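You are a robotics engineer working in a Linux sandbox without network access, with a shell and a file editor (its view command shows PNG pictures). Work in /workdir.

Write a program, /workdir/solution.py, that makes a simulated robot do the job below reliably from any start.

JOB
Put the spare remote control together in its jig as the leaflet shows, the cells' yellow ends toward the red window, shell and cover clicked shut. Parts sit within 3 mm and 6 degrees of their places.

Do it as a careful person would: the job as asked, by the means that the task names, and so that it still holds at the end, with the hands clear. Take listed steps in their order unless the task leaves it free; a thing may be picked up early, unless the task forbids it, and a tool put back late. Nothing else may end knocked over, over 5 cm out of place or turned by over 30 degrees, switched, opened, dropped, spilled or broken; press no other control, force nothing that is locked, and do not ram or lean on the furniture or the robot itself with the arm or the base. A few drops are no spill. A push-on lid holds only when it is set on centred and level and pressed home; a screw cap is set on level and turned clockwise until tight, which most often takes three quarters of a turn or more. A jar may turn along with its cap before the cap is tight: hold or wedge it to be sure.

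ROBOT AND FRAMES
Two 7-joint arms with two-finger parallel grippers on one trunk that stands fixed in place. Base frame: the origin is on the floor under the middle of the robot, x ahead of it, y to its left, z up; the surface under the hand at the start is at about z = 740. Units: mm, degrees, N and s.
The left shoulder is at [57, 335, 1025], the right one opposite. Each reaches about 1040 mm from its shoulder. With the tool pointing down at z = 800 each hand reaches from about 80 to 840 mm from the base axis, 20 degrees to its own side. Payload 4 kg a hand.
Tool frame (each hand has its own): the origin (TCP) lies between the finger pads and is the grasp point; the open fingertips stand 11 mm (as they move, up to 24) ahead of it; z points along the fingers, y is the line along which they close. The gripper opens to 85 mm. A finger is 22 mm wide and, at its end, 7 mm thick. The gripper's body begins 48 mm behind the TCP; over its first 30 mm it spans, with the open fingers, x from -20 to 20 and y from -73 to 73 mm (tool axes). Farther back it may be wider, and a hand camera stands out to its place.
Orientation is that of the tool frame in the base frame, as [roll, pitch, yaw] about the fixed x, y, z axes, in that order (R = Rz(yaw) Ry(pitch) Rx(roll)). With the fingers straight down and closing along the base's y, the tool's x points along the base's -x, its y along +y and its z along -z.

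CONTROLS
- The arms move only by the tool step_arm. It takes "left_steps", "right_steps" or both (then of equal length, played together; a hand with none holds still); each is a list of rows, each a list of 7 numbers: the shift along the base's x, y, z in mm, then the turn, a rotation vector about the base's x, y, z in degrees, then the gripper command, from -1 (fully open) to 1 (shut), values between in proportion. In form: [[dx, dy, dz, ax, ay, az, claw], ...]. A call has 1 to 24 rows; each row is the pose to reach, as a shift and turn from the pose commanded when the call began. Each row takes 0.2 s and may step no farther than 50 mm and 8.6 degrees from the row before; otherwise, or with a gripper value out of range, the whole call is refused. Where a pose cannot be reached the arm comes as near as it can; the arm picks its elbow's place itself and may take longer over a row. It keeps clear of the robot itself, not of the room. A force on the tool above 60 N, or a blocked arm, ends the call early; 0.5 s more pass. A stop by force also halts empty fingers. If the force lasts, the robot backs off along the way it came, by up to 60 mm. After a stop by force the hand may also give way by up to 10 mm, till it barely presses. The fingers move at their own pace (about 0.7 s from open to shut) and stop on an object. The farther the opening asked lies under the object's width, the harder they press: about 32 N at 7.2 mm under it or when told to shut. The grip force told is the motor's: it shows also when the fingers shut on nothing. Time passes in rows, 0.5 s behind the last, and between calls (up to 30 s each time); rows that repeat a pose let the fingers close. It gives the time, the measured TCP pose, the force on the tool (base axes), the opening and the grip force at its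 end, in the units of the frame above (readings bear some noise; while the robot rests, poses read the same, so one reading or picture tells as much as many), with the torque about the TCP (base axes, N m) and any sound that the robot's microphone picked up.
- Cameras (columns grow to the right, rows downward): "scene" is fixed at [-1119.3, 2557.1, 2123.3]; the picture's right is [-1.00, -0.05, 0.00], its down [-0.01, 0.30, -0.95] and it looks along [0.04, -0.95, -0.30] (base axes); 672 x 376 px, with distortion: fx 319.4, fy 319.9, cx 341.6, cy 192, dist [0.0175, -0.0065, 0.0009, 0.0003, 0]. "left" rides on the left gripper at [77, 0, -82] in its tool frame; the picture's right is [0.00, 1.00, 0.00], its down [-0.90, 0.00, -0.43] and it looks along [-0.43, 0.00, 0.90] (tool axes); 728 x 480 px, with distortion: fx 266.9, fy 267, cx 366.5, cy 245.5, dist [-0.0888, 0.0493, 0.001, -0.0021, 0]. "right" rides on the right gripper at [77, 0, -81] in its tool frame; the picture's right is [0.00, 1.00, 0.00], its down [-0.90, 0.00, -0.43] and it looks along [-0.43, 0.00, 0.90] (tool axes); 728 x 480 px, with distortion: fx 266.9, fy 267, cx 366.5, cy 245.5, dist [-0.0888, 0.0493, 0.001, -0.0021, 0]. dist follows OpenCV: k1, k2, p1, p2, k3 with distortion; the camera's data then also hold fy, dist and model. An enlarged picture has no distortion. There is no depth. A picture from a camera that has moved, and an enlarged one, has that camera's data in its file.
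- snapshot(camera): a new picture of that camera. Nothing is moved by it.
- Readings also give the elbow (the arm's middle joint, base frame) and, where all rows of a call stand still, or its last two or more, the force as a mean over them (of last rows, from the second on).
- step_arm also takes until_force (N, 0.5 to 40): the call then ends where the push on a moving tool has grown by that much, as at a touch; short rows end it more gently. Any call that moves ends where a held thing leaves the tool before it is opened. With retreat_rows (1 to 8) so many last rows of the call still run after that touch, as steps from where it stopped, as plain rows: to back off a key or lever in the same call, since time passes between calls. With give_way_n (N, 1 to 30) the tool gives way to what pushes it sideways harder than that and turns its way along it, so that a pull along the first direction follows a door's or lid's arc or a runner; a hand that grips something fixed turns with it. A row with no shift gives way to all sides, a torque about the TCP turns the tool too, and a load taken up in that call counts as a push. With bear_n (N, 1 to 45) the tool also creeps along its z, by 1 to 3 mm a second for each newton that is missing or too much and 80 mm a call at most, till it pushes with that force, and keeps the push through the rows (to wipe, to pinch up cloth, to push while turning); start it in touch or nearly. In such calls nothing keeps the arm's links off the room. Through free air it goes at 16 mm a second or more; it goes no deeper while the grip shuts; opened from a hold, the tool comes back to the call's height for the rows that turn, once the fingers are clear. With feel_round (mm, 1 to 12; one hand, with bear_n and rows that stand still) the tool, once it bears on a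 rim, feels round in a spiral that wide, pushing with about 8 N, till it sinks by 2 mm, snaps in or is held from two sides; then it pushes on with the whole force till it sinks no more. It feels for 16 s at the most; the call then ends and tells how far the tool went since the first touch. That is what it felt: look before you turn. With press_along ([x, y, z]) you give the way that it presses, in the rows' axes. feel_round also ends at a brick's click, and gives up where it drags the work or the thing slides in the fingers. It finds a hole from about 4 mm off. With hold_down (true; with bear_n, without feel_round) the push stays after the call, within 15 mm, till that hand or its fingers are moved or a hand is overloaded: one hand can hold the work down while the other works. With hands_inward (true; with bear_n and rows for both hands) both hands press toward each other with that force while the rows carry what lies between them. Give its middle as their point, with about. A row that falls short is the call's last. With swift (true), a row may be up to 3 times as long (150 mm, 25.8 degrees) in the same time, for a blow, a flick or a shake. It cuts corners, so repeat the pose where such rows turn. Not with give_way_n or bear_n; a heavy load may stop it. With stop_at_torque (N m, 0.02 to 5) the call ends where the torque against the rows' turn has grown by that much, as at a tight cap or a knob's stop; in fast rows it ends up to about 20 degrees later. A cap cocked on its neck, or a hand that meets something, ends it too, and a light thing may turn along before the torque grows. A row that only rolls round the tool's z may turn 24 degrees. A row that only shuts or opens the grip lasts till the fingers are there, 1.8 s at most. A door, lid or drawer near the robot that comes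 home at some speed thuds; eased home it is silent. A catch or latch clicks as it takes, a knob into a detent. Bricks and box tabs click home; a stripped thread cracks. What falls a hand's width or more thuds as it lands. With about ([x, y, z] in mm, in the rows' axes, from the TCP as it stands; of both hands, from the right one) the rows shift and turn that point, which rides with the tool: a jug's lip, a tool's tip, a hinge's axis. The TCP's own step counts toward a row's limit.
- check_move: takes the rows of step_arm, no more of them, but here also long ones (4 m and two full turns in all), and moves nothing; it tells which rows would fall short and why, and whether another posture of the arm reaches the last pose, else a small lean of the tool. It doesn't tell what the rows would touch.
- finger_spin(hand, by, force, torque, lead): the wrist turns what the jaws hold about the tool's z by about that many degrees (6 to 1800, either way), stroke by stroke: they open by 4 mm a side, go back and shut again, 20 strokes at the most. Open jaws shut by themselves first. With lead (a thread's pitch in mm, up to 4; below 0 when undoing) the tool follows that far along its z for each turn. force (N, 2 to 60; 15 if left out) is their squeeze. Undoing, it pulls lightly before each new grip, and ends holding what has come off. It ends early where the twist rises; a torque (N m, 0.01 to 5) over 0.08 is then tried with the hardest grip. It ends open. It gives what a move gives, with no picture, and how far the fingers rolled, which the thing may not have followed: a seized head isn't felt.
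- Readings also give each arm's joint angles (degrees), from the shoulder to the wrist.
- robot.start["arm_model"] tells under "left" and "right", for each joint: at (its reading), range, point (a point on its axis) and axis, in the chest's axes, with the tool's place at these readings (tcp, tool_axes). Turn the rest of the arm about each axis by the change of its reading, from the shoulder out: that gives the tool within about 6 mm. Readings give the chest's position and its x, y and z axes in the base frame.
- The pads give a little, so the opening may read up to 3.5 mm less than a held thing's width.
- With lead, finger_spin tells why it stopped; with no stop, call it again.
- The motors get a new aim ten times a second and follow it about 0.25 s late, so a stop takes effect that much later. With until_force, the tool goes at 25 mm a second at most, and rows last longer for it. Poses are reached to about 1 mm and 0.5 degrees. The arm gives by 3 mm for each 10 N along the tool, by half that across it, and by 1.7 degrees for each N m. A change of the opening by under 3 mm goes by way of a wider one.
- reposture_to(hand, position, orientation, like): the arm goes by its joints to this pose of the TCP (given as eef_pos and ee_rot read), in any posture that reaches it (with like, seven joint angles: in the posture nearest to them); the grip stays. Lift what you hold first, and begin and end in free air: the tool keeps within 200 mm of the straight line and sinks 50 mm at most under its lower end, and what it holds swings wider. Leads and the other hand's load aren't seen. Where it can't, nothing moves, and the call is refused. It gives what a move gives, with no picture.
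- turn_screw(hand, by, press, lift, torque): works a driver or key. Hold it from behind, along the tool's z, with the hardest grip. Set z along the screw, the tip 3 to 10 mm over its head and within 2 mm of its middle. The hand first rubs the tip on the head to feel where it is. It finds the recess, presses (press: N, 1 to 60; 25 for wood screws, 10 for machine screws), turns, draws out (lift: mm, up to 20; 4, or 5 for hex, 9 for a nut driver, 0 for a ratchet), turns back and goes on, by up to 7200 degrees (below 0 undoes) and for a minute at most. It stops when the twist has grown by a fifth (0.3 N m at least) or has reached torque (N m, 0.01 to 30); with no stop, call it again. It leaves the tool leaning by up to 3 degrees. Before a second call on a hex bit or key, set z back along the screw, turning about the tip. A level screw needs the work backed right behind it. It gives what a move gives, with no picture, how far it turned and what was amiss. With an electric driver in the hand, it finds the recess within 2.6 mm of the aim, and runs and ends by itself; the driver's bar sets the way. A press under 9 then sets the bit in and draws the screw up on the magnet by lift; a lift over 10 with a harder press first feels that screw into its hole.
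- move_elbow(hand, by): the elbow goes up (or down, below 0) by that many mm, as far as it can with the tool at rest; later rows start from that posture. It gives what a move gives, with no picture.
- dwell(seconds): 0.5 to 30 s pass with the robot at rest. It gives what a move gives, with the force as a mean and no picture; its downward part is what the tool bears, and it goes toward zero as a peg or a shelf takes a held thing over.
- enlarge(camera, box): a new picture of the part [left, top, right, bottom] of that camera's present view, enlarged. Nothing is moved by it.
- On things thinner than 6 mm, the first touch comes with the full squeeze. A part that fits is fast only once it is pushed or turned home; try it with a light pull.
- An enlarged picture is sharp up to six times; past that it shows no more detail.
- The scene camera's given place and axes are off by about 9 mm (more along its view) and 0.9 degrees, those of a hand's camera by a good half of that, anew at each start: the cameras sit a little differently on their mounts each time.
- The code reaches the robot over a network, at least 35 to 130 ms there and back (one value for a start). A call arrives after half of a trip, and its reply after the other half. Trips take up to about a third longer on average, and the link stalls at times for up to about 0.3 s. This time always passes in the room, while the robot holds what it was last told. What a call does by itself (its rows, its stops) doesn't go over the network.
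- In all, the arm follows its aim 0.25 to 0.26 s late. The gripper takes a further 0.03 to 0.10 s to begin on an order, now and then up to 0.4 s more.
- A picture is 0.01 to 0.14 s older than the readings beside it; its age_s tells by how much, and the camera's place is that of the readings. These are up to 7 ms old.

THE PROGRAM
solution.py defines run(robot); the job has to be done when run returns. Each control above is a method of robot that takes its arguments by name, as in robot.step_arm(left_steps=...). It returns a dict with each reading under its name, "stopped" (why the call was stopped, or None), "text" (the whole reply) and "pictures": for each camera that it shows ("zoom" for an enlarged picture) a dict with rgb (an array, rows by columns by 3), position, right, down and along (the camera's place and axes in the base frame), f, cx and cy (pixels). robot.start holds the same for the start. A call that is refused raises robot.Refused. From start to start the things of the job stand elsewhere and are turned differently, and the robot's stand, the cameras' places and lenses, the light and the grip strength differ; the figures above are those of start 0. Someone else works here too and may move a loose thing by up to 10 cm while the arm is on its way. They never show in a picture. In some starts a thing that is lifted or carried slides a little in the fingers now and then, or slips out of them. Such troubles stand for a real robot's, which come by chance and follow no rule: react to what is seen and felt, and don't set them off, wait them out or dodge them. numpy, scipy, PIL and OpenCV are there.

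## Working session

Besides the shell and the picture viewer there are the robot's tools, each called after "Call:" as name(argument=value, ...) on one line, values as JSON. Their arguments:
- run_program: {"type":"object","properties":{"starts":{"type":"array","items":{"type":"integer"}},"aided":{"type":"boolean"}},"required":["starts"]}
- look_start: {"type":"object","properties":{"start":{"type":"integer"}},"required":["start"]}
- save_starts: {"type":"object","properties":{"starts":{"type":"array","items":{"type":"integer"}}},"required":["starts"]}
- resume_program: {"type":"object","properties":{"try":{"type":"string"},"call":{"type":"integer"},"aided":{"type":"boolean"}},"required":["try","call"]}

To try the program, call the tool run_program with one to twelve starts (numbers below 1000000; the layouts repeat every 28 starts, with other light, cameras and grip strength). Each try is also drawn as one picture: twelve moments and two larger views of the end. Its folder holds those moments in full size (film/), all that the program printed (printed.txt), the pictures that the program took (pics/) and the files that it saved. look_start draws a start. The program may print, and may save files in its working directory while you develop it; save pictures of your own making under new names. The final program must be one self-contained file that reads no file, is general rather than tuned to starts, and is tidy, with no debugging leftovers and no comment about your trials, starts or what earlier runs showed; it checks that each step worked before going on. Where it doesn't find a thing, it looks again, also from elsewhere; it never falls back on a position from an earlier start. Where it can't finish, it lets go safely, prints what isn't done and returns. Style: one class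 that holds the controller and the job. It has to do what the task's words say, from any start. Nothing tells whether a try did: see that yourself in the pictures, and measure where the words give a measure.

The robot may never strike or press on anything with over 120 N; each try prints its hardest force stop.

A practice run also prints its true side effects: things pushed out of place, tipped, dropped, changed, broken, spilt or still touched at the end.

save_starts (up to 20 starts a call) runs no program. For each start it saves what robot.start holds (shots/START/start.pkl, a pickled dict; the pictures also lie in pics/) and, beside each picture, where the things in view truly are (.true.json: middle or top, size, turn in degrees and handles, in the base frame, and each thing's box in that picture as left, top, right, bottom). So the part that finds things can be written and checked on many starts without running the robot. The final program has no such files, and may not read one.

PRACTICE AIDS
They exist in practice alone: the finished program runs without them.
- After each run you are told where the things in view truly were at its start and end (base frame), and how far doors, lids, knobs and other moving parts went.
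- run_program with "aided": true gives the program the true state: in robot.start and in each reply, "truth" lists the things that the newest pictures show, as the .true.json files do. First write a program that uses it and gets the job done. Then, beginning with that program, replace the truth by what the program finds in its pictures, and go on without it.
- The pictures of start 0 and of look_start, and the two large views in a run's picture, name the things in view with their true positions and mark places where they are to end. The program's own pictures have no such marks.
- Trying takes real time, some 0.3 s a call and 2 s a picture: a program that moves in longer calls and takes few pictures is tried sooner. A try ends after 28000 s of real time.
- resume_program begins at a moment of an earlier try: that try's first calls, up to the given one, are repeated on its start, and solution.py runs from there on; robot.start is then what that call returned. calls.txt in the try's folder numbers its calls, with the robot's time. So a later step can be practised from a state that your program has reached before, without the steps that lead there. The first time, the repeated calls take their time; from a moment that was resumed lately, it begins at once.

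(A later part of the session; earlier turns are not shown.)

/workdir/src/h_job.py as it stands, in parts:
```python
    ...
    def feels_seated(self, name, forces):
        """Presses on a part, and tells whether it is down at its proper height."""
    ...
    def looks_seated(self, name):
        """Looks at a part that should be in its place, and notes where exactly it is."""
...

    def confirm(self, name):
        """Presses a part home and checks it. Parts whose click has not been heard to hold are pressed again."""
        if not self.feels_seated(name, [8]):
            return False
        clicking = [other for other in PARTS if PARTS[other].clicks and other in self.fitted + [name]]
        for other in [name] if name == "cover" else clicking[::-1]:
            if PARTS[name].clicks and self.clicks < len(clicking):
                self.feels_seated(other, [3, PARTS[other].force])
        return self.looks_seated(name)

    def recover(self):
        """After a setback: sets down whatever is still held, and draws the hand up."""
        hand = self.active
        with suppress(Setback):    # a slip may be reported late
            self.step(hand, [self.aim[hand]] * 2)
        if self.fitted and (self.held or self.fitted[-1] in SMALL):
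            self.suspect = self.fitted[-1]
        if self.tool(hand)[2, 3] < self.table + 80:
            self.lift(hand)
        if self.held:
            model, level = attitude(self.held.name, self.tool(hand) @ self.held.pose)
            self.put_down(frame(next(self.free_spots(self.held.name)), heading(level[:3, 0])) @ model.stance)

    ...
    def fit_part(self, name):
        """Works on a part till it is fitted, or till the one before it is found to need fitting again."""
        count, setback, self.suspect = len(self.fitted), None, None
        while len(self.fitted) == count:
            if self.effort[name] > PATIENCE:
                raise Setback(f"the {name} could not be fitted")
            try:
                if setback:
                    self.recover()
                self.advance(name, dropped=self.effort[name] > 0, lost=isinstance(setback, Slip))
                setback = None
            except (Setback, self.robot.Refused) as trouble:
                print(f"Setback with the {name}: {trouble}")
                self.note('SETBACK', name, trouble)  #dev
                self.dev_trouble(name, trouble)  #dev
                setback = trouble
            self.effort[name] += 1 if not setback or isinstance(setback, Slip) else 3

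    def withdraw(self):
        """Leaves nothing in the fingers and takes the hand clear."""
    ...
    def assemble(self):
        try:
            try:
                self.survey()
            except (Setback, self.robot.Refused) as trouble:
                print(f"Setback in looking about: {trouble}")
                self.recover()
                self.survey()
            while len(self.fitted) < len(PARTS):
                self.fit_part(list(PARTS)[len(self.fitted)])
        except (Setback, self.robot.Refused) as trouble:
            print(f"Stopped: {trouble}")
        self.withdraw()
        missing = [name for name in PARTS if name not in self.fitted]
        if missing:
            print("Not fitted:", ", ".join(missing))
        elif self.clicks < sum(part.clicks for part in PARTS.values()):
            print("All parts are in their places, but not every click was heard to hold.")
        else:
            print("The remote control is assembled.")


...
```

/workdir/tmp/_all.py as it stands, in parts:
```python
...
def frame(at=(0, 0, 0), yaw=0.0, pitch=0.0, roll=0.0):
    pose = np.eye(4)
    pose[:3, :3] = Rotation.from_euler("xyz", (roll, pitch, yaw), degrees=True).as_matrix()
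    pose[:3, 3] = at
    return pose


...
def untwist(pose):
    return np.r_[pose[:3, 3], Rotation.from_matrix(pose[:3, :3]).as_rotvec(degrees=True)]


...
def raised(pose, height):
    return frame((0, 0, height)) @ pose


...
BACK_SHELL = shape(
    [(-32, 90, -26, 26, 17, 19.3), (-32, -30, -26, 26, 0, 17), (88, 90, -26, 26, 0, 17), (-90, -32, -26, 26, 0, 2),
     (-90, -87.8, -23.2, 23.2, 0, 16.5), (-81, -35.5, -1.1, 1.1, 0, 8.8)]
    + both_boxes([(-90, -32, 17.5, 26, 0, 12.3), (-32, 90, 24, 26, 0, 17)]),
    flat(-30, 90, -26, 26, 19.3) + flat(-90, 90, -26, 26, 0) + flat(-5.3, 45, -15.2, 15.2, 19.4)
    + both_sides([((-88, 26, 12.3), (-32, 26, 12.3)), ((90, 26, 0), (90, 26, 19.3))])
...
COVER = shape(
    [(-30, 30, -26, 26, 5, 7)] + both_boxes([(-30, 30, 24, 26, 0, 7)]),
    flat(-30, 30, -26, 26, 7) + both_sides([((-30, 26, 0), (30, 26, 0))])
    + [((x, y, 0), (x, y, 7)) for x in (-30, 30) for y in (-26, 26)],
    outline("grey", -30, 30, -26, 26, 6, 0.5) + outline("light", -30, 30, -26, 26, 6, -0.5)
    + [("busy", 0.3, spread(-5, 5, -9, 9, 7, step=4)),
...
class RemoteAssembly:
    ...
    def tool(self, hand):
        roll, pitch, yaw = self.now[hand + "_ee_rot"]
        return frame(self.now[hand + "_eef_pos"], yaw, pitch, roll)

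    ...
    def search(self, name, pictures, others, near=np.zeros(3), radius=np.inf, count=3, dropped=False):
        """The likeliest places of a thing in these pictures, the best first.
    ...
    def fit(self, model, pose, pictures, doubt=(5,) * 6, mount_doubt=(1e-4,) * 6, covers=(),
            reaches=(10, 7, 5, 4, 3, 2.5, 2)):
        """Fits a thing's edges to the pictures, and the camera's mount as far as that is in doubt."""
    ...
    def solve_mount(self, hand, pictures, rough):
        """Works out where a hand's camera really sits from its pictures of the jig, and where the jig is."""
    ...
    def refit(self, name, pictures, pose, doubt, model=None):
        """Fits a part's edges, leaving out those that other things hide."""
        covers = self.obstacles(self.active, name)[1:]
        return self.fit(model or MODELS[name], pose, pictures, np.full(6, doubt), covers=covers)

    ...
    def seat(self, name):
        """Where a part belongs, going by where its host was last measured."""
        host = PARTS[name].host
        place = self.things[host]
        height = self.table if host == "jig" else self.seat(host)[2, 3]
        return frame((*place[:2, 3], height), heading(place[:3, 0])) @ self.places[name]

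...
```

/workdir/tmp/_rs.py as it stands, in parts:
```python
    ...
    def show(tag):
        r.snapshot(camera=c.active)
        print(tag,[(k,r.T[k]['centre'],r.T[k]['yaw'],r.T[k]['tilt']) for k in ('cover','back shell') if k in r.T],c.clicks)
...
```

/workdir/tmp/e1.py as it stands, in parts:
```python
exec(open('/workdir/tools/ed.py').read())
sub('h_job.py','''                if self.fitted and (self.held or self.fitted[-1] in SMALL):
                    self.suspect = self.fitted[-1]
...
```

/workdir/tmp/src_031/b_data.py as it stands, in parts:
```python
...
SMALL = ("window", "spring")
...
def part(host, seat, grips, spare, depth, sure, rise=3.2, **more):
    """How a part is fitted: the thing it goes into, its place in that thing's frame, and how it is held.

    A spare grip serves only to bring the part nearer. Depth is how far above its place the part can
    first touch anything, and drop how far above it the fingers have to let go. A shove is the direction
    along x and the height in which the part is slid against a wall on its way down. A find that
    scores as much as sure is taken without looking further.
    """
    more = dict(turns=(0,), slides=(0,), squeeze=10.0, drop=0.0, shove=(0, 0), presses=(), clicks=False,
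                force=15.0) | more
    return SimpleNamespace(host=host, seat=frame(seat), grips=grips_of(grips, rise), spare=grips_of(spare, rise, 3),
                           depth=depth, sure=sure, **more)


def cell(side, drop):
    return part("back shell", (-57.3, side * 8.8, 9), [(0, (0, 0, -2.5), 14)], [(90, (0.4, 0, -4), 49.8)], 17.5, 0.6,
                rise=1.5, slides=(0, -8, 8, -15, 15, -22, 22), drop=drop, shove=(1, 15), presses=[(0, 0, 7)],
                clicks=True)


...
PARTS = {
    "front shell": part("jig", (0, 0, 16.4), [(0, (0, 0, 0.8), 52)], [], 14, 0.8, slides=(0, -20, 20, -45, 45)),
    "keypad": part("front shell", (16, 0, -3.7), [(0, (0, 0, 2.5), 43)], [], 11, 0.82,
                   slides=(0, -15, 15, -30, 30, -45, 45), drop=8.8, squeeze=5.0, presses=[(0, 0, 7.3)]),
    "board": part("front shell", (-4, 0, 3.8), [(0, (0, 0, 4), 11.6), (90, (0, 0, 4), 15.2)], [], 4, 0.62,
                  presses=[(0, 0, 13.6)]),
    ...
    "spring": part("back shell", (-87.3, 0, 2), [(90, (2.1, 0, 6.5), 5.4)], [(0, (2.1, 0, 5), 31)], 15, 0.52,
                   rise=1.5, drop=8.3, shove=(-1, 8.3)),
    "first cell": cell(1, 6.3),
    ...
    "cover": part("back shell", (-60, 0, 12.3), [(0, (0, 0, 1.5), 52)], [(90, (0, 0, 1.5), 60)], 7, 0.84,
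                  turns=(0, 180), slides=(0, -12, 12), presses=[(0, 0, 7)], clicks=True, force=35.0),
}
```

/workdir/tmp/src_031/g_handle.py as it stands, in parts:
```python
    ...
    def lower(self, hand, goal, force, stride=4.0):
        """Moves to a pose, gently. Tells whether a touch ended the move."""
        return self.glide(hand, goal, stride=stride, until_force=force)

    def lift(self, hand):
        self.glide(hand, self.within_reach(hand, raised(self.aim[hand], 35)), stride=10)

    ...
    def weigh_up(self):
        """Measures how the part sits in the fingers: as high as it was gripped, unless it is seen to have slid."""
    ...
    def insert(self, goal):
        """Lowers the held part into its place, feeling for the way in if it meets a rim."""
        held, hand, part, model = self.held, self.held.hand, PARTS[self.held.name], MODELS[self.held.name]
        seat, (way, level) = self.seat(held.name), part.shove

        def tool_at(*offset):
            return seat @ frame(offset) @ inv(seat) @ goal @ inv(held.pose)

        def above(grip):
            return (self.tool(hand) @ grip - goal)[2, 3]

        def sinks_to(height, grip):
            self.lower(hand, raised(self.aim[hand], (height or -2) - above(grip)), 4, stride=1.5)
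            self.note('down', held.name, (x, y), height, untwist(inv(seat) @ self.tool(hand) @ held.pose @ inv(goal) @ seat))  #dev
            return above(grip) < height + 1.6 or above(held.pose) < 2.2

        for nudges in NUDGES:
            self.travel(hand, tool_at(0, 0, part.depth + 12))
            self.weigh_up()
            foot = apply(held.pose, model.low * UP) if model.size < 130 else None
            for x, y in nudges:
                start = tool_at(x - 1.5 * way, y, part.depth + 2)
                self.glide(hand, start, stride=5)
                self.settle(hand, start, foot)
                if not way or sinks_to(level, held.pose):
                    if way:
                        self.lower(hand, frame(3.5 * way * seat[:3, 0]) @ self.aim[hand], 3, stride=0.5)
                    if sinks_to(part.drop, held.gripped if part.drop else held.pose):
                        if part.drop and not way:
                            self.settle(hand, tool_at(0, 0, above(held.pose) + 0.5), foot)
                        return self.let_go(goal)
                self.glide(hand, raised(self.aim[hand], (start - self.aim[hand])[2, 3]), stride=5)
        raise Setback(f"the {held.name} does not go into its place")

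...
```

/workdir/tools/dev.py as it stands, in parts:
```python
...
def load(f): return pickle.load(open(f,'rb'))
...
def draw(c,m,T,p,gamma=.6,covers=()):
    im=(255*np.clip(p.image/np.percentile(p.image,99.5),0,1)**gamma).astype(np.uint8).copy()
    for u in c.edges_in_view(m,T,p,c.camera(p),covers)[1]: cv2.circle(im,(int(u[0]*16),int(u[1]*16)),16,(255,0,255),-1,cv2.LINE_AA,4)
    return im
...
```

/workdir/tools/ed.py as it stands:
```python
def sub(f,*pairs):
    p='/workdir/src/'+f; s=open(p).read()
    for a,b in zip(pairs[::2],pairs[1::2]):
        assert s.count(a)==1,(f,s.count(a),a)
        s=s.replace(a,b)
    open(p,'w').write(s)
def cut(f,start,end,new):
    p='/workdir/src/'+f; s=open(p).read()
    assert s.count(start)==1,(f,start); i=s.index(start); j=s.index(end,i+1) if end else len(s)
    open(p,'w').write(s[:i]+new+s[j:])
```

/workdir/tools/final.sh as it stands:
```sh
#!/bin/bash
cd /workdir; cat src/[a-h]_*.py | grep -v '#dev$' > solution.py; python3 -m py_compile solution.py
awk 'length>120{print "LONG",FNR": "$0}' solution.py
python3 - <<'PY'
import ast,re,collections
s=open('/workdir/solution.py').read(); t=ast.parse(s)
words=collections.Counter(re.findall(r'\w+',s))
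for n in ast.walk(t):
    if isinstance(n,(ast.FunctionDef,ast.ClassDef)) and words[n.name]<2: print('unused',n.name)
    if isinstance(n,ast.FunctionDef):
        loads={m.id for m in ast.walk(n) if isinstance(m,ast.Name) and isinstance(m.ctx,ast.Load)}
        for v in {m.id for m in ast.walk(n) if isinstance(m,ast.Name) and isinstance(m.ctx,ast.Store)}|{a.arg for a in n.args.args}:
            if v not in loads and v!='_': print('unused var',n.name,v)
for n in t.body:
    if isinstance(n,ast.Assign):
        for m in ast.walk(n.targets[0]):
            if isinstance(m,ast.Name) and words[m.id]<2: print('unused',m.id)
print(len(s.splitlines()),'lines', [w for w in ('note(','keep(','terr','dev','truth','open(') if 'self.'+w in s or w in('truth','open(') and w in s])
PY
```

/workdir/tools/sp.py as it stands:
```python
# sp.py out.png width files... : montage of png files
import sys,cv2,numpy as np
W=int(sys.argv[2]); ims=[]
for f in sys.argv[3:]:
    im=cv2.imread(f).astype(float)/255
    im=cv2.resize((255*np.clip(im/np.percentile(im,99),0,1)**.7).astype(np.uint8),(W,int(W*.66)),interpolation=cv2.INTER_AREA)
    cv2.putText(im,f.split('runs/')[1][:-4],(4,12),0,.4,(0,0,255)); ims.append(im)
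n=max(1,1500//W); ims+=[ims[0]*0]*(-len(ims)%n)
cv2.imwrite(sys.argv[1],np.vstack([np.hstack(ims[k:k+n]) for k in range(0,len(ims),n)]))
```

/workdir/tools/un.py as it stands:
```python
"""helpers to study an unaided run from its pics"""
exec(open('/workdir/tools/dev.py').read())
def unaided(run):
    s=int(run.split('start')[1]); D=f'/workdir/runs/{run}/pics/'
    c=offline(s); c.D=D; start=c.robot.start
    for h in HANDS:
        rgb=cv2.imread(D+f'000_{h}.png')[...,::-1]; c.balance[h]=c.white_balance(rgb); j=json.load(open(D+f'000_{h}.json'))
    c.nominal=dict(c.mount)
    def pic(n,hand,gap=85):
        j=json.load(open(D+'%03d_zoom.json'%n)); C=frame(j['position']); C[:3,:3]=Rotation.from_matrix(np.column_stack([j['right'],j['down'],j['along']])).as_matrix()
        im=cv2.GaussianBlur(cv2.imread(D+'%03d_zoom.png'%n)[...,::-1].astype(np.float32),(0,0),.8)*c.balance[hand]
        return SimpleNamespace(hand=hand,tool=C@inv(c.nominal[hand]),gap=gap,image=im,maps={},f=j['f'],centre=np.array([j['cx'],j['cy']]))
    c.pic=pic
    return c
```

```bash
cd /workdir; cat > tmp/t.py <<'E'
exec(open('/workdir/tools/un.py').read())
c=unaided('031_start111'); c.bench=(-800,800)
jig=c.solve_mount('right',[c.pic(n,'right') for n in (27,30,33,37,41,45)],frame((580,-50,740),-90)).pose
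print('jig',show(jig), untwist(inv(c.nominal['right'])@c.mount['right']))
c.things={'jig':jig}
P=[c.pic(n,'right') for n in (497,500)]
b=c.fit(BACK_SHELL,frame((580,-50,763.7),-90),P,np.array([2,2,.02,2,2,2])); print('back',show(b.pose),b.quality)
P=[c.pic(n,'right') for n in (540,543)]
b=c.fit(BACK_SHELL,frame((580,-50,763.7),-90),P,np.array([2,2,.02,2,2,2])); print('back',show(b.pose),b.quality)
for y in (10,13):
  f=c.fit(COVER,frame((580,y,776),-90),P,np.array([2,2,.02,2,2,2])); print('cover',show(f.pose),f.quality)
P=[c.pic(n,'right') for n in (505,509,512)]
f=c.search('cover',P,c.things,np.array([681,-273,752.]),25)[0]; print('loose',show(f.pose),f.score); L=f.pose
for n in (515,522,526):
    p=c.pic(n,'right',52 if n>520 else 68); print(n,'tool',show(p.tool))
    if n==515:
        g=inv(p.tool@frame((0,0,35)))@L; print('gripped',show(g)); continue
    for dz in (0,-3,3):
      for d in ((1.5,.5,.2,.5,2.5,.5),(3,.5,3,1,5,1)):
        f=c.fit(COVER,raised(p.tool@g,dz),[p],np.array(d),reaches=(20,14,10,7,5,4,3,2.5,2)); print(dz,d,untwist(inv(p.tool@g)@f.pose),f.quality,show(f.pose))
E
OMP_NUM_THREADS=1 python3 tmp/t.py
```

```text
jig [580.24 -50.92 740.  ] ypr [-90.    -0.01  -0.  ] [ 2.68  1.33 -0.8   0.13 -0.19 -0.32]
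back [579.61 -49.29 763.7 ] ypr [-91.03   1.81  -0.65] 0.30889237
back [580.61 -48.02 763.7 ] ypr [-90.83   2.67   1.65] 0.48008156
cover [581.49  12.14 776.  ] ypr [-89.16   0.39   1.54] 0.69214344
cover [581.5   12.15 776.  ] ypr [-89.14   0.35   1.42] 0.6882333
loose [ 681.9  -273.6   748.59] ypr [-16.56  -5.13   0.6 ] 0.8814312601390969
515 tool [ 677.08 -273.07  806.11] ypr [163.79   5.65 178.57]
gripped [ 0.91 -0.61 22.7 ] ypr [-179.64   -0.51  179.14]
522 tool [ 680.37 -272.54  806.67] ypr [163.8    5.56 178.58]
0 (1.5, 0.5, 0.2, 0.5, 2.5, 0.5) [ 0.35  0.12 -0.04 -0.21 -0.02  0.31] 0.81632656 [ 681.98 -272.93  783.97] ypr [-16.23  -5.07   0.35]
0 (3, 0.5, 3, 1, 5, 1) [ 0.42  0.07 -0.53 -0.43 -0.99  0.44] 0.85714287 [ 682.07 -273.    783.48] ypr [-16.11  -6.04   0.11]
-3 (1.5, 0.5, 0.2, 0.5, 2.5, 0.5) [ 1.53  0.71 -2.91 -0.12 -4.08 -0.01] 0.6060295 [ 683.51 -272.74  781.22] ypr [-16.6   -9.12   0.48]
-3 (3, 0.5, 3, 1, 5, 1) [-0.39  0.06 -0.25 -0.43 -2.13  0.46] 0.970442 [ 681.27 -272.79  783.7 ] ypr [-16.1   -7.17   0.11]
3 (1.5, 0.5, 0.2, 0.5, 2.5, 0.5) [-1.86 -0.81  2.91 -0.14  2.06  0.4 ] 0.5881501 [ 679.34 -273.16  786.7 ] ypr [-16.12  -2.98   0.42]
3 (3, 0.5, 3, 1, 5, 1) [ 0.41  0.08 -0.5  -0.43 -0.97  0.46] 0.8367347 [ 682.05 -272.99  783.51] ypr [-16.09  -6.01   0.11]
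526 tool [582.43   8.61 819.  ] ypr [ 89.91  -0.05 179.82]
0 (1.5, 0.5, 0.2, 0.5, 2.5, 0.5) [ 0.15 -0.05 -0.02  0.   -0.15 -0.02] 0.80194575 [581.84   9.39 796.28] ypr [-90.47   0.41  -0.68]
0 (3, 0.5, 3, 1, 5, 1) [ 0.57 -0.21 -0.58  0.07 -0.57  0.07] 0.899209 [581.67   8.97 795.71] ypr [-90.38  -0.01  -0.61]
-3 (1.5, 0.5, 0.2, 0.5, 2.5, 0.5) [ 1.41  0.64 -2.92 -0.14 -4.19  0.06] 0.6938776 [582.48   8.15 793.35] ypr [-90.34  -3.63  -0.82]
-3 (3, 0.5, 3, 1, 5, 1) [-0.53 -0.07 -0.23 -0.25 -2.09  0.43] 0.9087162 [581.83  10.07 796.07] ypr [-90.    -1.52  -0.94]
3 (1.5, 0.5, 0.2, 0.5, 2.5, 0.5) [-0.43  0.38  2.99  0.02 -2.51 -0.15] 0.6867705 [582.31   9.94 799.28] ypr [-90.57  -1.95  -0.66]
3 (3, 0.5, 3, 1, 5, 1) [ 1.45 -0.16  0.57  0.1  -4.59 -0.07] 0.826629 [581.72   8.09 796.85] ypr [-90.48  -4.03  -0.58]
```

```bash
cd /workdir; cat > tmp/t.py <<'E'
exec(open('/workdir/tools/un.py').read())
c=unaided('031_start111'); c.bench=(-800,800)
ns=sorted(int(f.split('/')[-1][:3]) for f in glob.glob(c.D+'*_zoom.json'))
for n in ns[22:]:
    j=json.load(open(c.D+'%03d_zoom.json'%n)); p=np.array(j['position']); a=np.array(j['along']); print(n,np.round(p+a*(770-p[2])/a[2]),end='; ')
E
OMP_NUM_THREADS=1 python3 tmp/t.py; grep -h "set back shell" runs/0[23]*/notes.txt | cut -c1-150
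```

```text
84 [545. 263. 770.]; 87 [540. 275. 770.]; 93 [540. 275. 770.]; 96 [578. -28. 770.]; 103 [582. -42. 770.]; 107 [585. -53. 770.]; 110 [617. 247. 770.]; 114 [626. 238. 770.]; 117 [615. 231. 770.]; 121 [619. 253. 770.]; 127 [618. 252. 770.]; 129 [580. -43. 770.]; 153 [575. -63. 770.]; 156 [587. -61. 770.]; 161 [767. 291. 770.]; 164 [786. 284. 770.]; 167 [777. 267. 770.]; 169 [794. 267. 770.]; 176 [797. 264. 770.]; 180 [552. -45. 770.]; 193 [577. -50. 770.]; 196 [584. -46. 770.]; 202 [ 542. -368.  770.]; 205 [ 553. -373.  770.]; 208 [ 546. -382.  770.]; 212 [ 561. -375.  770.]; 218 [ 562. -375.  770.]; 220 [ 601. -134.  770.]; 232 [ 581. -133.  770.]; 235 [ 576. -135.  770.]; 237 [ 597. -504.  770.]; 240 [ 602. -516.  770.]; 244 [ 589. -521.  770.]; 247 [ 606. -507.  770.]; 254 [ 606. -505.  770.]; 257 [580. -43. 770.]; 276 [577. -50. 770.]; 279 [580. -48. 770.]; 283 [ 877. -375.  770.]; 286 [ 894. -370.  770.]; 290 [ 890. -357.  770.]; 293 [ 867. -385.  770.]; 299 [ 887. -372.  770.]; 305 [459. -65. 770.]; 312 [458. -33. 770.]; 315 [471. -24. 770.]; 318 [457.  -8. 770.]; 325 [457.   1. 770.]; 331 [457.   1. 770.]; 335 [567.  34. 770.]; 346 [577.  37. 770.]; 349 [578.  32. 770.]; 352 [582.  34. 770.]; 357 [581.  38. 770.]; 360 [582.  34. 770.]; 363 [578.  34. 770.]; 371 [581.  26. 770.]; 374 [577.  26. 770.]; 377 [580.  21. 770.]; 380 [576.  37. 770.]; 388 [575.  37. 770.]; 390 [568.  35. 770.]; 400 [577.  38. 770.]; 403 [577.  33. 770.]; 406 [581.  34. 770.]; 412 [ 438. -152.  770.]; 416 [ 454. -140.  770.]; 419 [ 462. -157.  770.]; 425 [ 429. -154.  770.]; 433 [ 432. -156.  770.]; 437 [587.  19. 770.]; 451 [589.   9. 770.]; 455 [589.   5. 770.]; 460 [ 416. -261.  770.]; 463 [ 433. -257.  770.]; 466 [ 429. -238.  770.]; 471 [ 433. -230.  770.]; 479 [ 432. -228.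  770.]; 481 [571.  20. 770.]; 497 [573.   9. 770.]; 500 [572.   4. 770.]; 505 [ 671. -269.  770.]; 509 [ 687. -265.  770.]; 512 [ 687. -278.  770.]; 515 [ 659. -268.  770.]; 522 [ 662. -267.  770.]; 526 [582.  24. 770.]; 540 [582.   5. 770.]; 543 [577.  12. 770.]; 270 set back shell [-0.4 0.3 1.7 1.5 -0.0 0.2] 0.78 truth [0.6 -0.7 -1.7 0.1 0.0]
281 set back shell [-0.1 0.2 0.5 1.6 0.4 0.0] 0.85 truth [0.6 -0.7 0.3 0.1 0.0]
291 set back shell [0.1 0.6 1.4 1.6 0.1 -0.0] 0.86 truth [-0.1 0.3 -1.7 0.0 0.0]
303 set back shell [0.7 0.7 0.4 0.9 0.0 0.2] 0.87 truth [-1.1 0.3 0.3 0.0 0.0]
316 set back shell [-0.3 -0.2 0.1 1.8 0.3 -0.1] 0.86 truth [-0.3 0.0 0.3 0.3 0.0]
328 set back shell [-0.0 0.6 0.2 1.5 1.1 -0.2] 0.90 truth [-0.3 0.0 0.3 0.3 0.0]
486 set back shell [-0.3 0.3 -0.0 1.5 1.0 -0.3] 0.77 truth [0.2 -0.2 0.3 -0.3 0.0]
302 set back shell [-0.3 0.5 0.0 1.3 0.2 0.2] 0.86 truth [0.2 0.5 0.3 -0.3 0.0]
365 set back shell [-0.2 0.1 -0.0 1.1 0.3 0.1] 0.87 truth [0.4 0.3 0.3 -0.2 0.0]
316 set back shell [0.2 0.5 0.0 1.4 0.1 0.1] 0.89 truth [0.0 -0.3 0.3 -0.0 0.0]
508 set back shell [1.0 0.2 0.0 1.4 -0.1 -0.3] 0.69 truth [-0.4 0.0 0.3 0.1 0.0]
381 set back shell [-0.1 -0.2 0.0 1.6 0.3 0.0] 0.90 truth [0.5 -0.7 0.3 0.0 0.0]
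443 set back shell [-0.3 0.2 0.0 1.3 0.3 -0.1] 0.88 truth [-0.2 -0.5 0.3 -0.0 0.0]
449 set back shell [0.1 0.3 0.0 1.1 -0.1 0.1] 0.82 truth [-0.5 -0.3 0.3 0.1 0.0]
330 set back shell [1.3 0.5 -0.0 1.5 0.5 -0.2] 0.77 truth [-0.0 -0.0 0.3 0.4 0.0]
307 set back shell [-0.4 0.4 0.0 0.8 0.1 0.0] 0.71 truth [0.1 -1.2 0.3 0.1 0.0]
276 set back shell [0.2 0.9 -0.0 1.1 -0.1 0.2] 0.89 truth [-1.4 0.3 0.3 -0.2 0.0]
251 set back shell [0.7 0.8 0.0 1.1 -0.0 -0.3] 0.73 truth [0.4 -0.5 0.3 0.2 0.0]
306 set back shell [1.4 1.1 0.0 1.2 -0.3 0.0] 0.87 truth [-0.0 0.4 0.3 -0.1 0.0]
241 set back shell [0.7 0.4 0.0 0.8 -0.0 -0.3] 0.73 truth [-0.5 0.5 0.3 0.2 0.0]
288 set back shell [0.7 -0.5 0.0 1.3 -0.1 0.0] 0.88 truth [0.5 0.5 0.3 0.0 0.0]
```

```bash
cd /workdir; cat > tmp/t.py <<'E'
exec(open('/workdir/tools/un.py').read())
c=unaided('031_start111'); c.bench=(-800,800)
for h,ns in (('right',(27,30,33,37,41,45)),('left',(51,54,57,60,64,68))):
    jig=c.solve_mount(h,[c.pic(n,h) for n in ns],frame((580,-50,740),-90)).pose
    print('jig',show(jig), untwist(inv(c.nominal[h])@c.mount[h]))
c.things={'jig':jig}
P=[c.pic(n,'left') for n in (103,107)]
b=c.refit('front shell',P,frame((580,-50,756.4),-90),(2,2,2,2,2,2)); print('front',show(b.pose),b.quality)
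P=[c.pic(n,'right') for n in (276,279)]
b=c.refit('back shell',P,frame((580,-50,763.7),-90),(2,2,.02,2,2,2)); print('back',show(b.pose),b.quality)
cv2.imwrite('tmp/v.png',np.hstack([draw(c,BACK_SHELL,b.pose,p) for p in P])[...,::-1])
E
OMP_NUM_THREADS=1 python3 tmp/t.py
```

```text
jig [580.24 -50.92 740.  ] ypr [-90.    -0.01  -0.  ] [ 2.68  1.33 -0.8   0.13 -0.19 -0.32]
jig [579.11 -49.77 740.  ] ypr [-90.16   0.02   0.01] [-1.67  2.26  4.16  0.06 -0.14 -0.07]
front [579.73 -49.4  756.74] ypr [-90.25   0.11  -0.15] 0.9067119
back [580.38 -50.7  763.7 ] ypr [-90.09   0.05   1.36] 0.86539346
```

View /workdir/tmp/v.png

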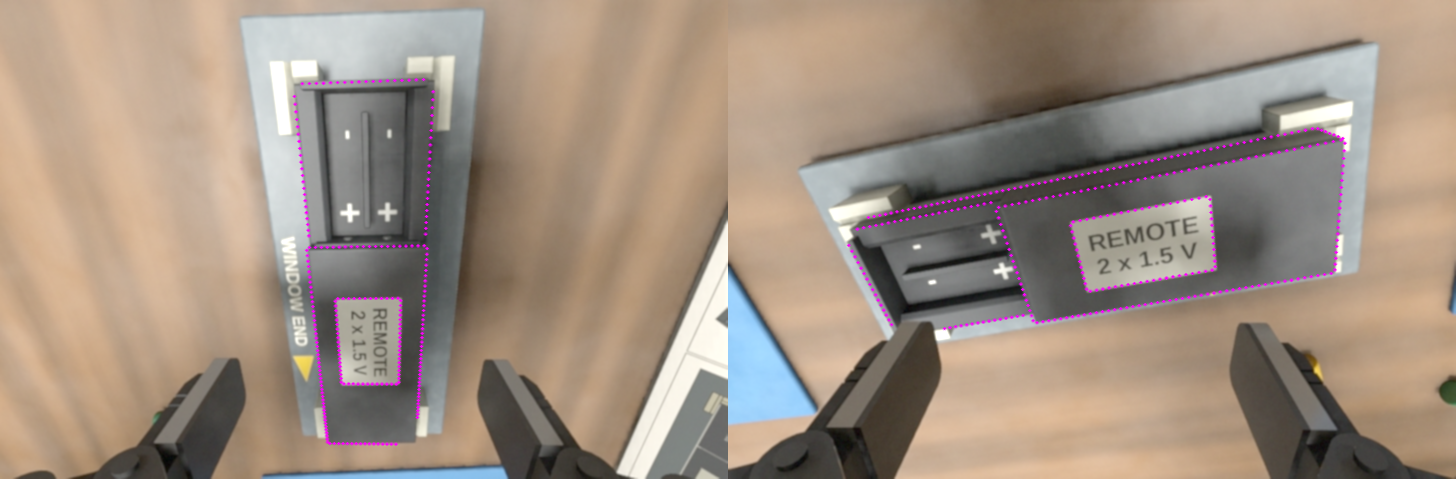

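```bash
cd /workdir; cat > solution.py <<'E'
def run(robot):
    s = robot.start
    print(s["text"][:1500])
    o = robot.snapshot(camera="right")
    print([(t["name"], t["centre"], t["yaw"], t["tilt"]) for t in o.get("truth", []) if "cover" in t["name"] or "shell" in t["name"]])
E
```

```text
(no output)
```

Call:
resume_program(try="031_start111", call=480, aided=true)

```text
start 111: the program ran to its end; ended at 1124 s after 1 calls; force stops 0; side effects: rc cover is still touched; picture: runs/033_start111/film.png
truly, at the start (base frame, mm): front shell middle [540.0, 255.0, 757.0], turned -93.0 degrees; rubber keypad middle [619.0, 236.0, 757.0], turned -93.0 degrees; green circuit board middle [776.0, 276.0, 750.0], turned 61.0 degrees; red window middle [544.0, -375.0, 755.0], turned -88.0 degrees; spring contact middle [895.0, -367.0, 747.0], turned 120.0 degrees; back shell middle [594.0, -513.0, 752.0], turned -149.0 degrees; battery cell middle [423.0, -249.0, 747.0], turned -122.0 degrees; battery cell middle [452.0, -150.0, 747.0], turned 12.0 degrees; battery cover middle [681.0, -273.0, 752.0], turned -16.0 degrees; keypad mat middle [620.0, 251.0, 746.0], turned -93.0 degrees; battery mat middle [618.0, -337.0, 753.0], turned -88.0 degrees; remote jig middle [580.0, -50.0, 755.0], turned -90.0 degrees
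truly, at the end (base frame, mm): front shell middle [580.0, -51.0, 760.0], turned -90.0 degrees; rubber keypad middle [580.0, -67.0, 757.0], turned -90.0 degrees; green circuit board middle [581.0, -47.0, 767.0], turned -90.0 degrees; red window middle [581.0, -136.0, 769.0], turned -90.0 degrees; spring contact middle [581.0, 34.0, 772.0], turned -89.0 degrees; back shell middle [580.0, -51.0, 773.0], turned -90.0 degrees; battery cell middle [572.0, 6.0, 773.0], turned -90.0 degrees; battery cell middle [589.0, 6.0, 773.0], turned -90.0 degrees; battery cover middle [581.0, 11.0, 789.0], turned -90.0 degrees; remote jig middle [580.0, -50.0, 755.0], turned -90.0 degrees; keypad mat middle [620.0, 251.0, 746.0], turned -93.0 degrees; remote leaflet middle [866.0, -49.0, 873.0], turned -89.0 degrees; battery mat middle [618.0, -337.0, 753.0], turned -88.0 degrees
time_s: 1123.5
left_eef_pos: [359.9, 445.7, 939.9]
left_ee_rot: [-179.9, 0.1, 41.9]
left_force: [0.3, 0.1, 0.6]
left_mean force: [-0.5, 0.0, -0.3]
left_wrist_torque: [0.0, -0.02, -0.03]
left_finger_gap: 85.4
left_finger_force: 0.1
left_joint angles: [-17.8, 9.8, 4.0, 117.4, -0.8, 53.0, -19.6]
left_elbow: [128.3, 358.3, 1438.2]
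right_eef_pos: [580.7, 9.6, 808.1]
right_ee_rot: [179.8, 0.0, 89.9]
right_force: [-0.8, 0.2, 0.1]
right_mean force: [-0.13, -0.16, -0.14]
right_wrist_torque: [-0.01, 0.02, -0.01]
right_finger_gap: 52.1
right_finger_force: 35.6
right_joint angles: [31.4, 55.0, -3.6, 63.4, 3.5, 61.6, 54.7]
right_elbow: [356.1, -155.2, 1264.9]
right joints allow a turn about the tool's z of: [260.0, -140.0]
chest position: [0.0, -0.0, 1025.0]
chest axes: [[1.0, 0.0, 0.0], [0.0, 1.0, 0.0], [0.0, 0.0, 1.0]]
[('front shell', [580.0, -51.0, 760.0], -90.0, 0), ('back shell', [580.0, -51.0, 773.0], -90.0, 0), ('battery cover', [581.0, 11.0, 789.0], -90.0, 2)]
```

Call:
resume_program(try="031_start111", call=481, aided=true)

```text
start 111: the program ran to its end; ended at 1126 s after 1 calls; force stops 0; side effects: rc cover is still touched; picture: runs/034_start111/film.png
truly, at the start (base frame, mm): front shell middle [540.0, 255.0, 757.0], turned -93.0 degrees; rubber keypad middle [619.0, 236.0, 757.0], turned -93.0 degrees; green circuit board middle [776.0, 276.0, 750.0], turned 61.0 degrees; red window middle [544.0, -375.0, 755.0], turned -88.0 degrees; spring contact middle [895.0, -367.0, 747.0], turned 120.0 degrees; back shell middle [594.0, -513.0, 752.0], turned -149.0 degrees; battery cell middle [423.0, -249.0, 747.0], turned -122.0 degrees; battery cell middle [452.0, -150.0, 747.0], turned 12.0 degrees; battery cover middle [681.0, -273.0, 752.0], turned -16.0 degrees; keypad mat middle [620.0, 251.0, 746.0], turned -93.0 degrees; battery mat middle [618.0, -337.0, 753.0], turned -88.0 degrees; remote jig middle [580.0, -50.0, 755.0], turned -90.0 degrees
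truly, at the end (base frame, mm): front shell middle [580.0, -51.0, 760.0], turned -90.0 degrees; green circuit board middle [581.0, -47.0, 768.0], turned -90.0 degrees; back shell middle [580.0, -51.0, 773.0], turned -90.0 degrees; battery cell middle [572.0, 6.0, 773.0], turned -90.0 degrees; battery cell middle [589.0, 6.0, 773.0], turned -90.0 degrees; battery cover middle [581.0, 12.0, 780.0], turned -90.0 degrees; remote jig middle [580.0, -50.0, 755.0], turned -90.0 degrees; keypad mat middle [620.0, 251.0, 746.0], turned -93.0 degrees; remote leaflet middle [866.0, -49.0, 873.0], turned -89.0 degrees; battery mat middle [618.0, -337.0, 753.0], turned -88.0 degrees
time_s: 1125.8
left_eef_pos: [359.9, 445.7, 939.9]
left_ee_rot: [-179.9, 0.1, 41.9]
left_force: [0.3, 0.1, 0.6]
left_wrist_torque: [-0.05, 0.0, -0.03]
left_finger_gap: 85.4
left_finger_force: 0.0
left_joint angles: [-17.8, 9.8, 4.0, 117.4, -0.8, 53.0, -19.6]
left_elbow: [125.5, 354.8, 1437.3]
right_eef_pos: [580.9, 11.1, 798.5]
right_ee_rot: [179.7, -0.2, 89.9]
right_force: [0.1, 0.5, 1.8]
right_wrist_torque: [0.03, -0.04, 0.01]
right_finger_gap: 51.9
right_finger_force: 35.5
right_joint angles: [31.4, 55.7, -3.7, 63.8, 3.5, 60.3, 54.6]
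right_elbow: [358.1, -153.8, 1263.3]
right joints allow a turn about the tool's z of: [260.0, -140.0]
chest position: [0.0, -0.0, 1025.0]
chest axes: [[1.0, 0.0, 0.0001], [0.0, 1.0, 0.0], [-0.0001, 0.0, 1.0]]
[('front shell', [580.0, -51.0, 760.0], -90.0, 0), ('back shell', [580.0, -51.0, 773.0], -90.0, 0), ('battery cover', [581.0, 12.0, 780.0], -90.0, 1)]
```

```bash
cd /workdir; tools/final.sh
```

```text
unused run
unused __init__
1628 lines []
```

```bash
cd /workdir; grep -l "pop" runs/*/log.txt; grep -h -B3 -A2 "heard:.*pop" runs/0[23]*/log.txt | cut -c1-60,110-250 | head -80; echo; grep -hE "press (back shell|first cell|second cell|cover)" runs/02[5-9]*/notes.txt runs/030*/notes.txt | awk '{print $3,$4,$5,$6,$NF}' | sed -E 's/ -?[0-9]+\.[0-9]//' | sort | uniq -c; grep -ho "heard:.*" runs/*/log.txt | sort | uniq -c
```

```text
runs/019_start1/log.txt
runs/019_start24/log.txt

     30 back shell [8] 1
     10 cover [8] 4 4
      1 first cell [8] 1
     12 first cell [8] 2
     11 second cell [8] 3
      4 heard: pop
     72 heard: snap
      1 heard: thud
```

```bash
cd /workdir; for r in 019_start1 019_start24; do grep -nE "pop|snap|^##" runs/$r/log.txt | grep -v "## miss" | grep -B6 -A8 "pop" | sed -E 's/ J [-0-9 ]+E [-0-9 ]+//' | cut -c1-200 | head -70; echo ------; done; grep -B8 -A8 "press first cell \[8\] .* 1$" runs/02[5-9]*/notes.txt runs/030*/notes.txt | grep -v miss | cut -c1-190
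```

```text
355:## grip second cell [0.2 0.4 -0.1 -0.2 -0.2 0.1] 14.0
358:## held second cell [-0.0 -0.7 0.5 -0.0 -0.4 -0.2] 0.73 14.0
363:## held second cell [0.5 -0.1 0.8 -0.0 -1.1 0.2] 0.78 14.0
367:## down second cell [0.0 0] [-0.2 0.1 18.5] True [-0.3 1.1 13.9 -0.1 -0.0 0.1] [0.9 -1.0 0.7]
372:## down second cell [1.0 0] [0.8 -0.2 19.8] False [1.2 -0.4 8.1 1.4 -0.5 0.1] [0.0 -0.4 0.3]
377:## trim [1.1 -0.7 8.8 1.4 0.5 0.1] [0.6 0.1 0.5]
378:296 t602 step r 4 P 571.3 105.9 802.7 R -178.7 2.1 -90.1 g 19.9 F -0 0 1heard: pop
387:## set second cell [0.5 -0.4 0.2 0.0 -1.2 0.2] 0.96 truth [0.1 1.3 -0.3 -0.0 15.0]
389:306 t626 step l 17 P 572.6 108.3 803.4 R 179.9 0.1 -90.0 g 0.0 F 0 0 1{'until_force': 8.0} stopped in row 17 (left hand): the force on the tool changed by as muc heard: snap
390:## press second cell 8.0 -0.6 [0.2 0.4 0.7]
397:## set second cell [0.3 -0.4 0.6 0.0 -0.2 -0.3] 0.92 truth [0.1 1.3 -0.3 -0.0 11.0]
406:## seen cover 1.0 0.80 [-0.0 -0.9 0.1 -179.9 0.0]
407:## plan cover right 0.0 52 68 True
411:## hover cover [-0.5 0.1 -0.1 -0.1 -0.4 0.0] 0.99
415:## grip cover [0.3 -0.2 -0.0 0.2 -0.0 -0.1] 52.0
------
233:## down back shell [0.0 0] [-0.4 -0.7 18.9] True [0.3 0.7 3.7 0.1 0.1 -0.0] [0.7 0.3 0.5]
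237:## down back shell [1.0 0] [1.3 -0.6 17.8] True [0.7 -0.4 1.5 0.1 0.0 -0.0] [-0.4 0.4 1.0]
245:## set back shell [0.1 -0.1 1.8 1.6 0.6 0.0] 0.87 truth [0.6 0.3 -1.7 -0.1 0.0]
249:## press back shell 3 0.9 [-0.3 -0.8 0.7]
250:195 t366 step r 11 P 581.4 50.1 807.2 R -179.5 0.4 -90.1 g 0.2 F -8 -6 30{'until_force': 35.0}  heard: snap
251:## press back shell 35.0 -0.2 [-8.3 -6.1 29.8]
252:196 t368 step r 5 P 580.3 50.2 831.3 R -179.9 0.0 -90.1 g 0.2 F 1 0 -1heard: pop
255:## press back shell 3 0.2 [0.6 0.5 1.7]
256:199 t375 step r 11 P 580.8 -10.2 806.5 R -179.6 0.3 -90.1 g 0.2 F -9 -7 31{'until_force': 35.0}  heard: snap
257:## press back shell 35.0 -0.9 [-9.0 -7.2 31.2]
258:200 t377 step r 5 P 578.0 -8.6 832.4 R -179.9 0.0 -90.1 g 0.2 F 0 1 0heard: pop
264:## set back shell [0.3 -0.8 1.7 1.3 0.7 0.3] 0.74 truth [0.6 0.3 -1.7 -0.1 0.0]
271:## seen spring 0.8 0.90 [0.0 1.0 0.9 0.0 0.0]
272:## plan spring right 0.0 4.9 20.9 True
275:## hover spring [0.1 0.4 -0.2 -0.1 -0.5 -0.1] 0.81
279:## grip spring [0.7 -0.0 -0.1 0.1 -0.1 -0.3] 5.2
282:## held spring [0.4 0.2 -0.4 0.6 -0.5 0.5] 0.85 5.2
285:## held spring [0.0 0.1 -0.0 -0.2 -0.0 0.3] 0.71 5.2
290:## down spring [1.5 0] [1.7 0.1 17.5] False [1.7 0.2 9.2 0.1 1.0 -0.2] [0.2 0.1 0.5]
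--
372:## hover second cell [0.1 0.3 -0.3 0.0 -0.2 -0.2] 0.86
376:## grip second cell [-0.3 -0.5 0.7 -0.0 -0.0 0.1] 13.8
379:## held second cell [0.9 -0.2 -1.0 -0.0 0.9 -0.0] 0.72 13.8
384:## held second cell [-1.3 -0.0 1.1 -0.0 -0.9 0.0] 0.93 13.8
388:## down second cell [0.0 0] [-0.0 -0.1 19.1] False [0.8 -0.4 9.4 0.3 0.0 0.1] [-0.3 -0.2 -0.6]
393:## trim [0.6 -0.2 9.3 0.9 0.9 0.1] [-0.6 -0.9 -0.4]
394:307 t578 step r 4 P 569.7 105.6 803.3 R 179.1 -0.9 90.2 g 19.9 F 1 -0 1heard: pop
403:## set second cell [1.2 1.0 1.8 0.0 -0.6 0.2] 0.72 truth [-1.3 1.4 -1.3 0.2 34.0]
406:318 t609 step l 17 P 570.6 106.6 805.0 R -179.9 0.1 90.2 g 0.3 F -0 -1 2{'until_force': 8.0} stopped in row 17 (left hand): the force on the tool changed by as muc heard: snap
407:## press second cell 8.0 1.0 [-0.5 -0.7 1.7]
414:## set second cell [0.8 0.9 2.4 -0.0 -0.0 -0.3] 0.91 truth [-1.3 1.4 -2.3 0.2 34.0]
423:## seen cover 0.9 0.75 [0.2 0.3 -0.3 -0.4 6.0]
424:## plan cover right 0.0 52 68 True
428:## hover cover [-0.1 0.3 0.3 0.7 0.0 0.3] 0.82
432:## grip cover [0.6 -0.2 0.4 0.1 -0.2 0.1] 52.1
------
runs/025_start42/notes.txt-707 down first cell [0 0] 15 [-1.7 -0.7 15.5 0.0 -0.8 -0.2]
runs/025_start42/notes.txt-709 down first cell [0 0] 6.3 [1.2 -0.0 8.8 0.2 -0.6 -0.2]
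runs/025_start42/notes.txt-716 down first cell [0 1] 15 [-1.6 0.2 14.5 0.4 0.3 -0.2]
runs/025_start42/notes.txt-718 down first cell [0 1] 6.3 [0.8 1.4 7.7 0.5 0.4 -0.2]
runs/025_start42/notes.txt:723 press first cell [8] 5.5 1
runs/025_start42/notes.txt-723 SETBACK first cell it does not sit right
runs/025_start42/notes.txt-733 seen first cell [0.7 0.40 0.4 [-0.1 0.6 2.7 -0.2 29.0]]
runs/025_start42/notes.txt-751 seen first cell [0.7 0.52 0.4 [0.2 0.7 2.8 -1.0 29.0]]
runs/025_start42/notes.txt-751 plan first cell left 0.0 14 30 True 0.0
runs/025_start42/notes.txt-756 hover first cell [-0.2 -0.6 -0.0 0.0 0.0 0.7] 0.66
runs/025_start42/notes.txt-761 grip first cell [-0.4 -0.5 -0.4 -0.1 -0.0 -0.2] 13.7
```

```bash
cd /workdir; cat tools/ed.py; cat > tmp/e.py <<'E'
exec(open('/workdir/tools/ed.py').read())
sub('b_data.py','''A shove is the direction
    along x and the height in which the part is slid against a wall on its way down. A find that
    scores as much as sure is taken without looking further.''','''A shove is how far
    along x, and at what height, the part is slid against a wall on its way down. A find that
    scores as much as sure is taken without looking further.''',
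 'shove=(1, 15)','shove=(3.5, 15)','shove=(-1, 8.3)','shove=(-3.5, 8.3)',
 '''turns=(0, 180), slides=(0, -12, 12), presses=[(0, 0, 7)], clicks=True, force=35.0),''',
 '''turns=(0, 180), slides=(0, -12, 12), shove=(5, 1.5), presses=[(0, 0, 7)], clicks=True, force=35.0),''')
sub('g_handle.py','(way, level) = self.seat(held.name), part.shove','(shove, level) = self.seat(held.name), part.shove',
 'x - 1.5 * way, y','x - 1.5 * np.sign(shove), y',
 '''if not way or sinks_to(level, held.pose):
                    if way:
                        self.lower(hand, frame(3.5 * way * seat[:3, 0]) @''','''if not shove or sinks_to(level, held.pose):
                    if shove:
                        self.lower(hand, frame(shove * seat[:3, 0]) @''',
 'if part.drop and not way:','if part.drop and not shove:',
 '''        self.lift(hand)
        self.weigh_up()
''','''        self.lift(hand)
        self.clicks = sum(PARTS[other].clicks for other in self.fitted)
        self.weigh_up()
''')
cut('h_job.py','    def confirm(self','    def recover','''    def clicks_home(self, name):
        """Whether a part has clicked. While a click is missing, it and the parts before it are pressed harder."""
        clicking = [other for other in PARTS if PARTS[other].clicks and other in self.fitted + [name]]
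        for other in [name] if name == "cover" else clicking[::-1]:
            if self.clicks < len(clicking):
                self.feels_seated(other, [3, PARTS[other].force])
        return self.clicks >= len(clicking)

    def confirm(self, name):
        """Presses a part home, and checks it by touch, ear and eye."""
        return (self.feels_seated(name, [8]) and (not PARTS[name].clicks or self.clicks_home(name))
                and self.looks_seated(name))

''')
sub('h_job.py','''        if self.fitted and (self.held or self.fitted[-1] in SMALL):
            self.suspect = self.fitted[-1]
''','',
'''                setback = trouble
''','''                setback = trouble
                if self.fitted and (self.held or self.fitted[-1] in SMALL or self.effort[name] > 7):
                    self.suspect = self.fitted[-1]
''',
'''        if missing:
            print("Not fitted:", ", ".join(missing))
        elif self.clicks < sum(part.clicks for part in PARTS.values()):
            print("All parts are in their places, but not every click was heard to hold.")
        else:
            print("The remote control is assembled.")
''','''        print("Not fitted: " + ", ".join(missing) if missing else "The remote control is assembled.")
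''')
E
python3 tmp/e.py; tools/final.sh; diff <(cat tmp/src_031/[a-h]_*.py) <(cat src/[a-h]_*.py)
```

```text
def sub(f,*pairs):
    p='/workdir/src/'+f; s=open(p).read()
    for a,b in zip(pairs[::2],pairs[1::2]):
        assert s.count(a)==1,(f,s.count(a),a)
        s=s.replace(a,b)
    open(p,'w').write(s)
def cut(f,start,end,new):
    p='/workdir/src/'+f; s=open(p).read()
    assert s.count(start)==1,(f,start); i=s.index(start); j=s.index(end,i+1) if end else len(s)
    open(p,'w').write(s[:i]+new+s[j:])
unused run
unused __init__
1627 lines []
328,329c328,329
<     first touch anything, and drop how far above it the fingers have to let go. A shove is the direction
<     along x and the height in which the part is slid against a wall on its way down. A find that
---
>     first touch anything, and drop how far above it the fingers have to let go. A shove is how far
>     along x, and at what height, the part is slid against a wall on its way down. A find that
340c340
<                 rise=1.5, slides=(0, -8, 8, -15, 15, -22, 22), drop=drop, shove=(1, 15), presses=[(0, 0, 7)],
---
>                 rise=1.5, slides=(0, -8, 8, -15, 15, -22, 22), drop=drop, shove=(3.5, 15), presses=[(0, 0, 7)],
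356c356
<                    rise=1.5, drop=8.3, shove=(-1, 8.3)),
---
>                    rise=1.5, drop=8.3, shove=(-3.5, 8.3)),
360c360
<                   turns=(0, 180), slides=(0, -12, 12), presses=[(0, 0, 7)], clicks=True, force=35.0),
---
>                   turns=(0, 180), slides=(0, -12, 12), shove=(5, 1.5), presses=[(0, 0, 7)], clicks=True, force=35.0),
1307a1308
>         self.clicks = sum(PARTS[other].clicks for other in self.fitted)
1329c1330
<         seat, (way, level) = self.seat(held.name), part.shove
---
>         seat, (shove, level) = self.seat(held.name), part.shove
1347c1348
<                 start = tool_at(x - 1.5 * way, y, part.depth + 2)
---
>                 start = tool_at(x - 1.5 * np.sign(shove), y, part.depth + 2)
1350,1352c1351,1353
<                 if not way or sinks_to(level, held.pose):
<                     if way:
<                         self.lower(hand, frame(3.5 * way * seat[:3, 0]) @ self.aim[hand], 3, stride=0.5)
---
>                 if not shove or sinks_to(level, held.pose):
>                     if shove:
>                         self.lower(hand, frame(shove * seat[:3, 0]) @ self.aim[hand], 3, stride=0.5)
1354c1355
<                         if part.drop and not way:
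---
>                         if part.drop and not shove:
1557,1560c1558,1559
<     def confirm(self, name):
<         """Presses a part home and checks it. Parts whose click has not been heard to hold are pressed again."""
<         if not self.feels_seated(name, [8]):
<             return False
---
>     def clicks_home(self, name):
>         """Whether a part has clicked. While a click is missing, it and the parts before it are pressed harder."""
1563c1562
<             if PARTS[name].clicks and self.clicks < len(clicking):
---
>             if self.clicks < len(clicking):
1565c1564,1569
<         return self.looks_seated(name)
---
>         return self.clicks >= len(clicking)
> 
>     def confirm(self, name):
>         """Presses a part home, and checks it by touch, ear and eye."""
>         return (self.feels_seated(name, [8]) and (not PARTS[name].clicks or self.clicks_home(name))
>                 and self.looks_seated(name))
1572,1573d1575
<         if self.fitted and (self.held or self.fitted[-1] in SMALL):
<             self.suspect = self.fitted[-1]
1619a1622,1623
>                 if self.fitted and (self.held or self.fitted[-1] in SMALL or self.effort[name] > 7):
>                     self.suspect = self.fitted[-1]
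1645,1650c1649
<         if missing:
<             print("Not fitted:", ", ".join(missing))
<         elif self.clicks < sum(part.clicks for part in PARTS.values()):
<             print("All parts are in their places, but not every click was heard to hold.")
<         else:
<             print("The remote control is assembled.")
---
>         print("Not fitted: " + ", ".join(missing) if missing else "The remote control is assembled.")
```

```bash
cd /workdir; P=runs/031_start123/pics; L=$(ls $P/*_zoom.png | tail -12); python3 tools/sp.py tmp/v.png 375 $L; cat runs/031_start123/printed.txt
```

```text
Setback with the spring: it does not sit right
Setback with the spring: the fingers missed the spring
Setback with the second cell: it slipped from the fingers
Setback with the second cell: it does not sit right
The remote control is assembled.
```

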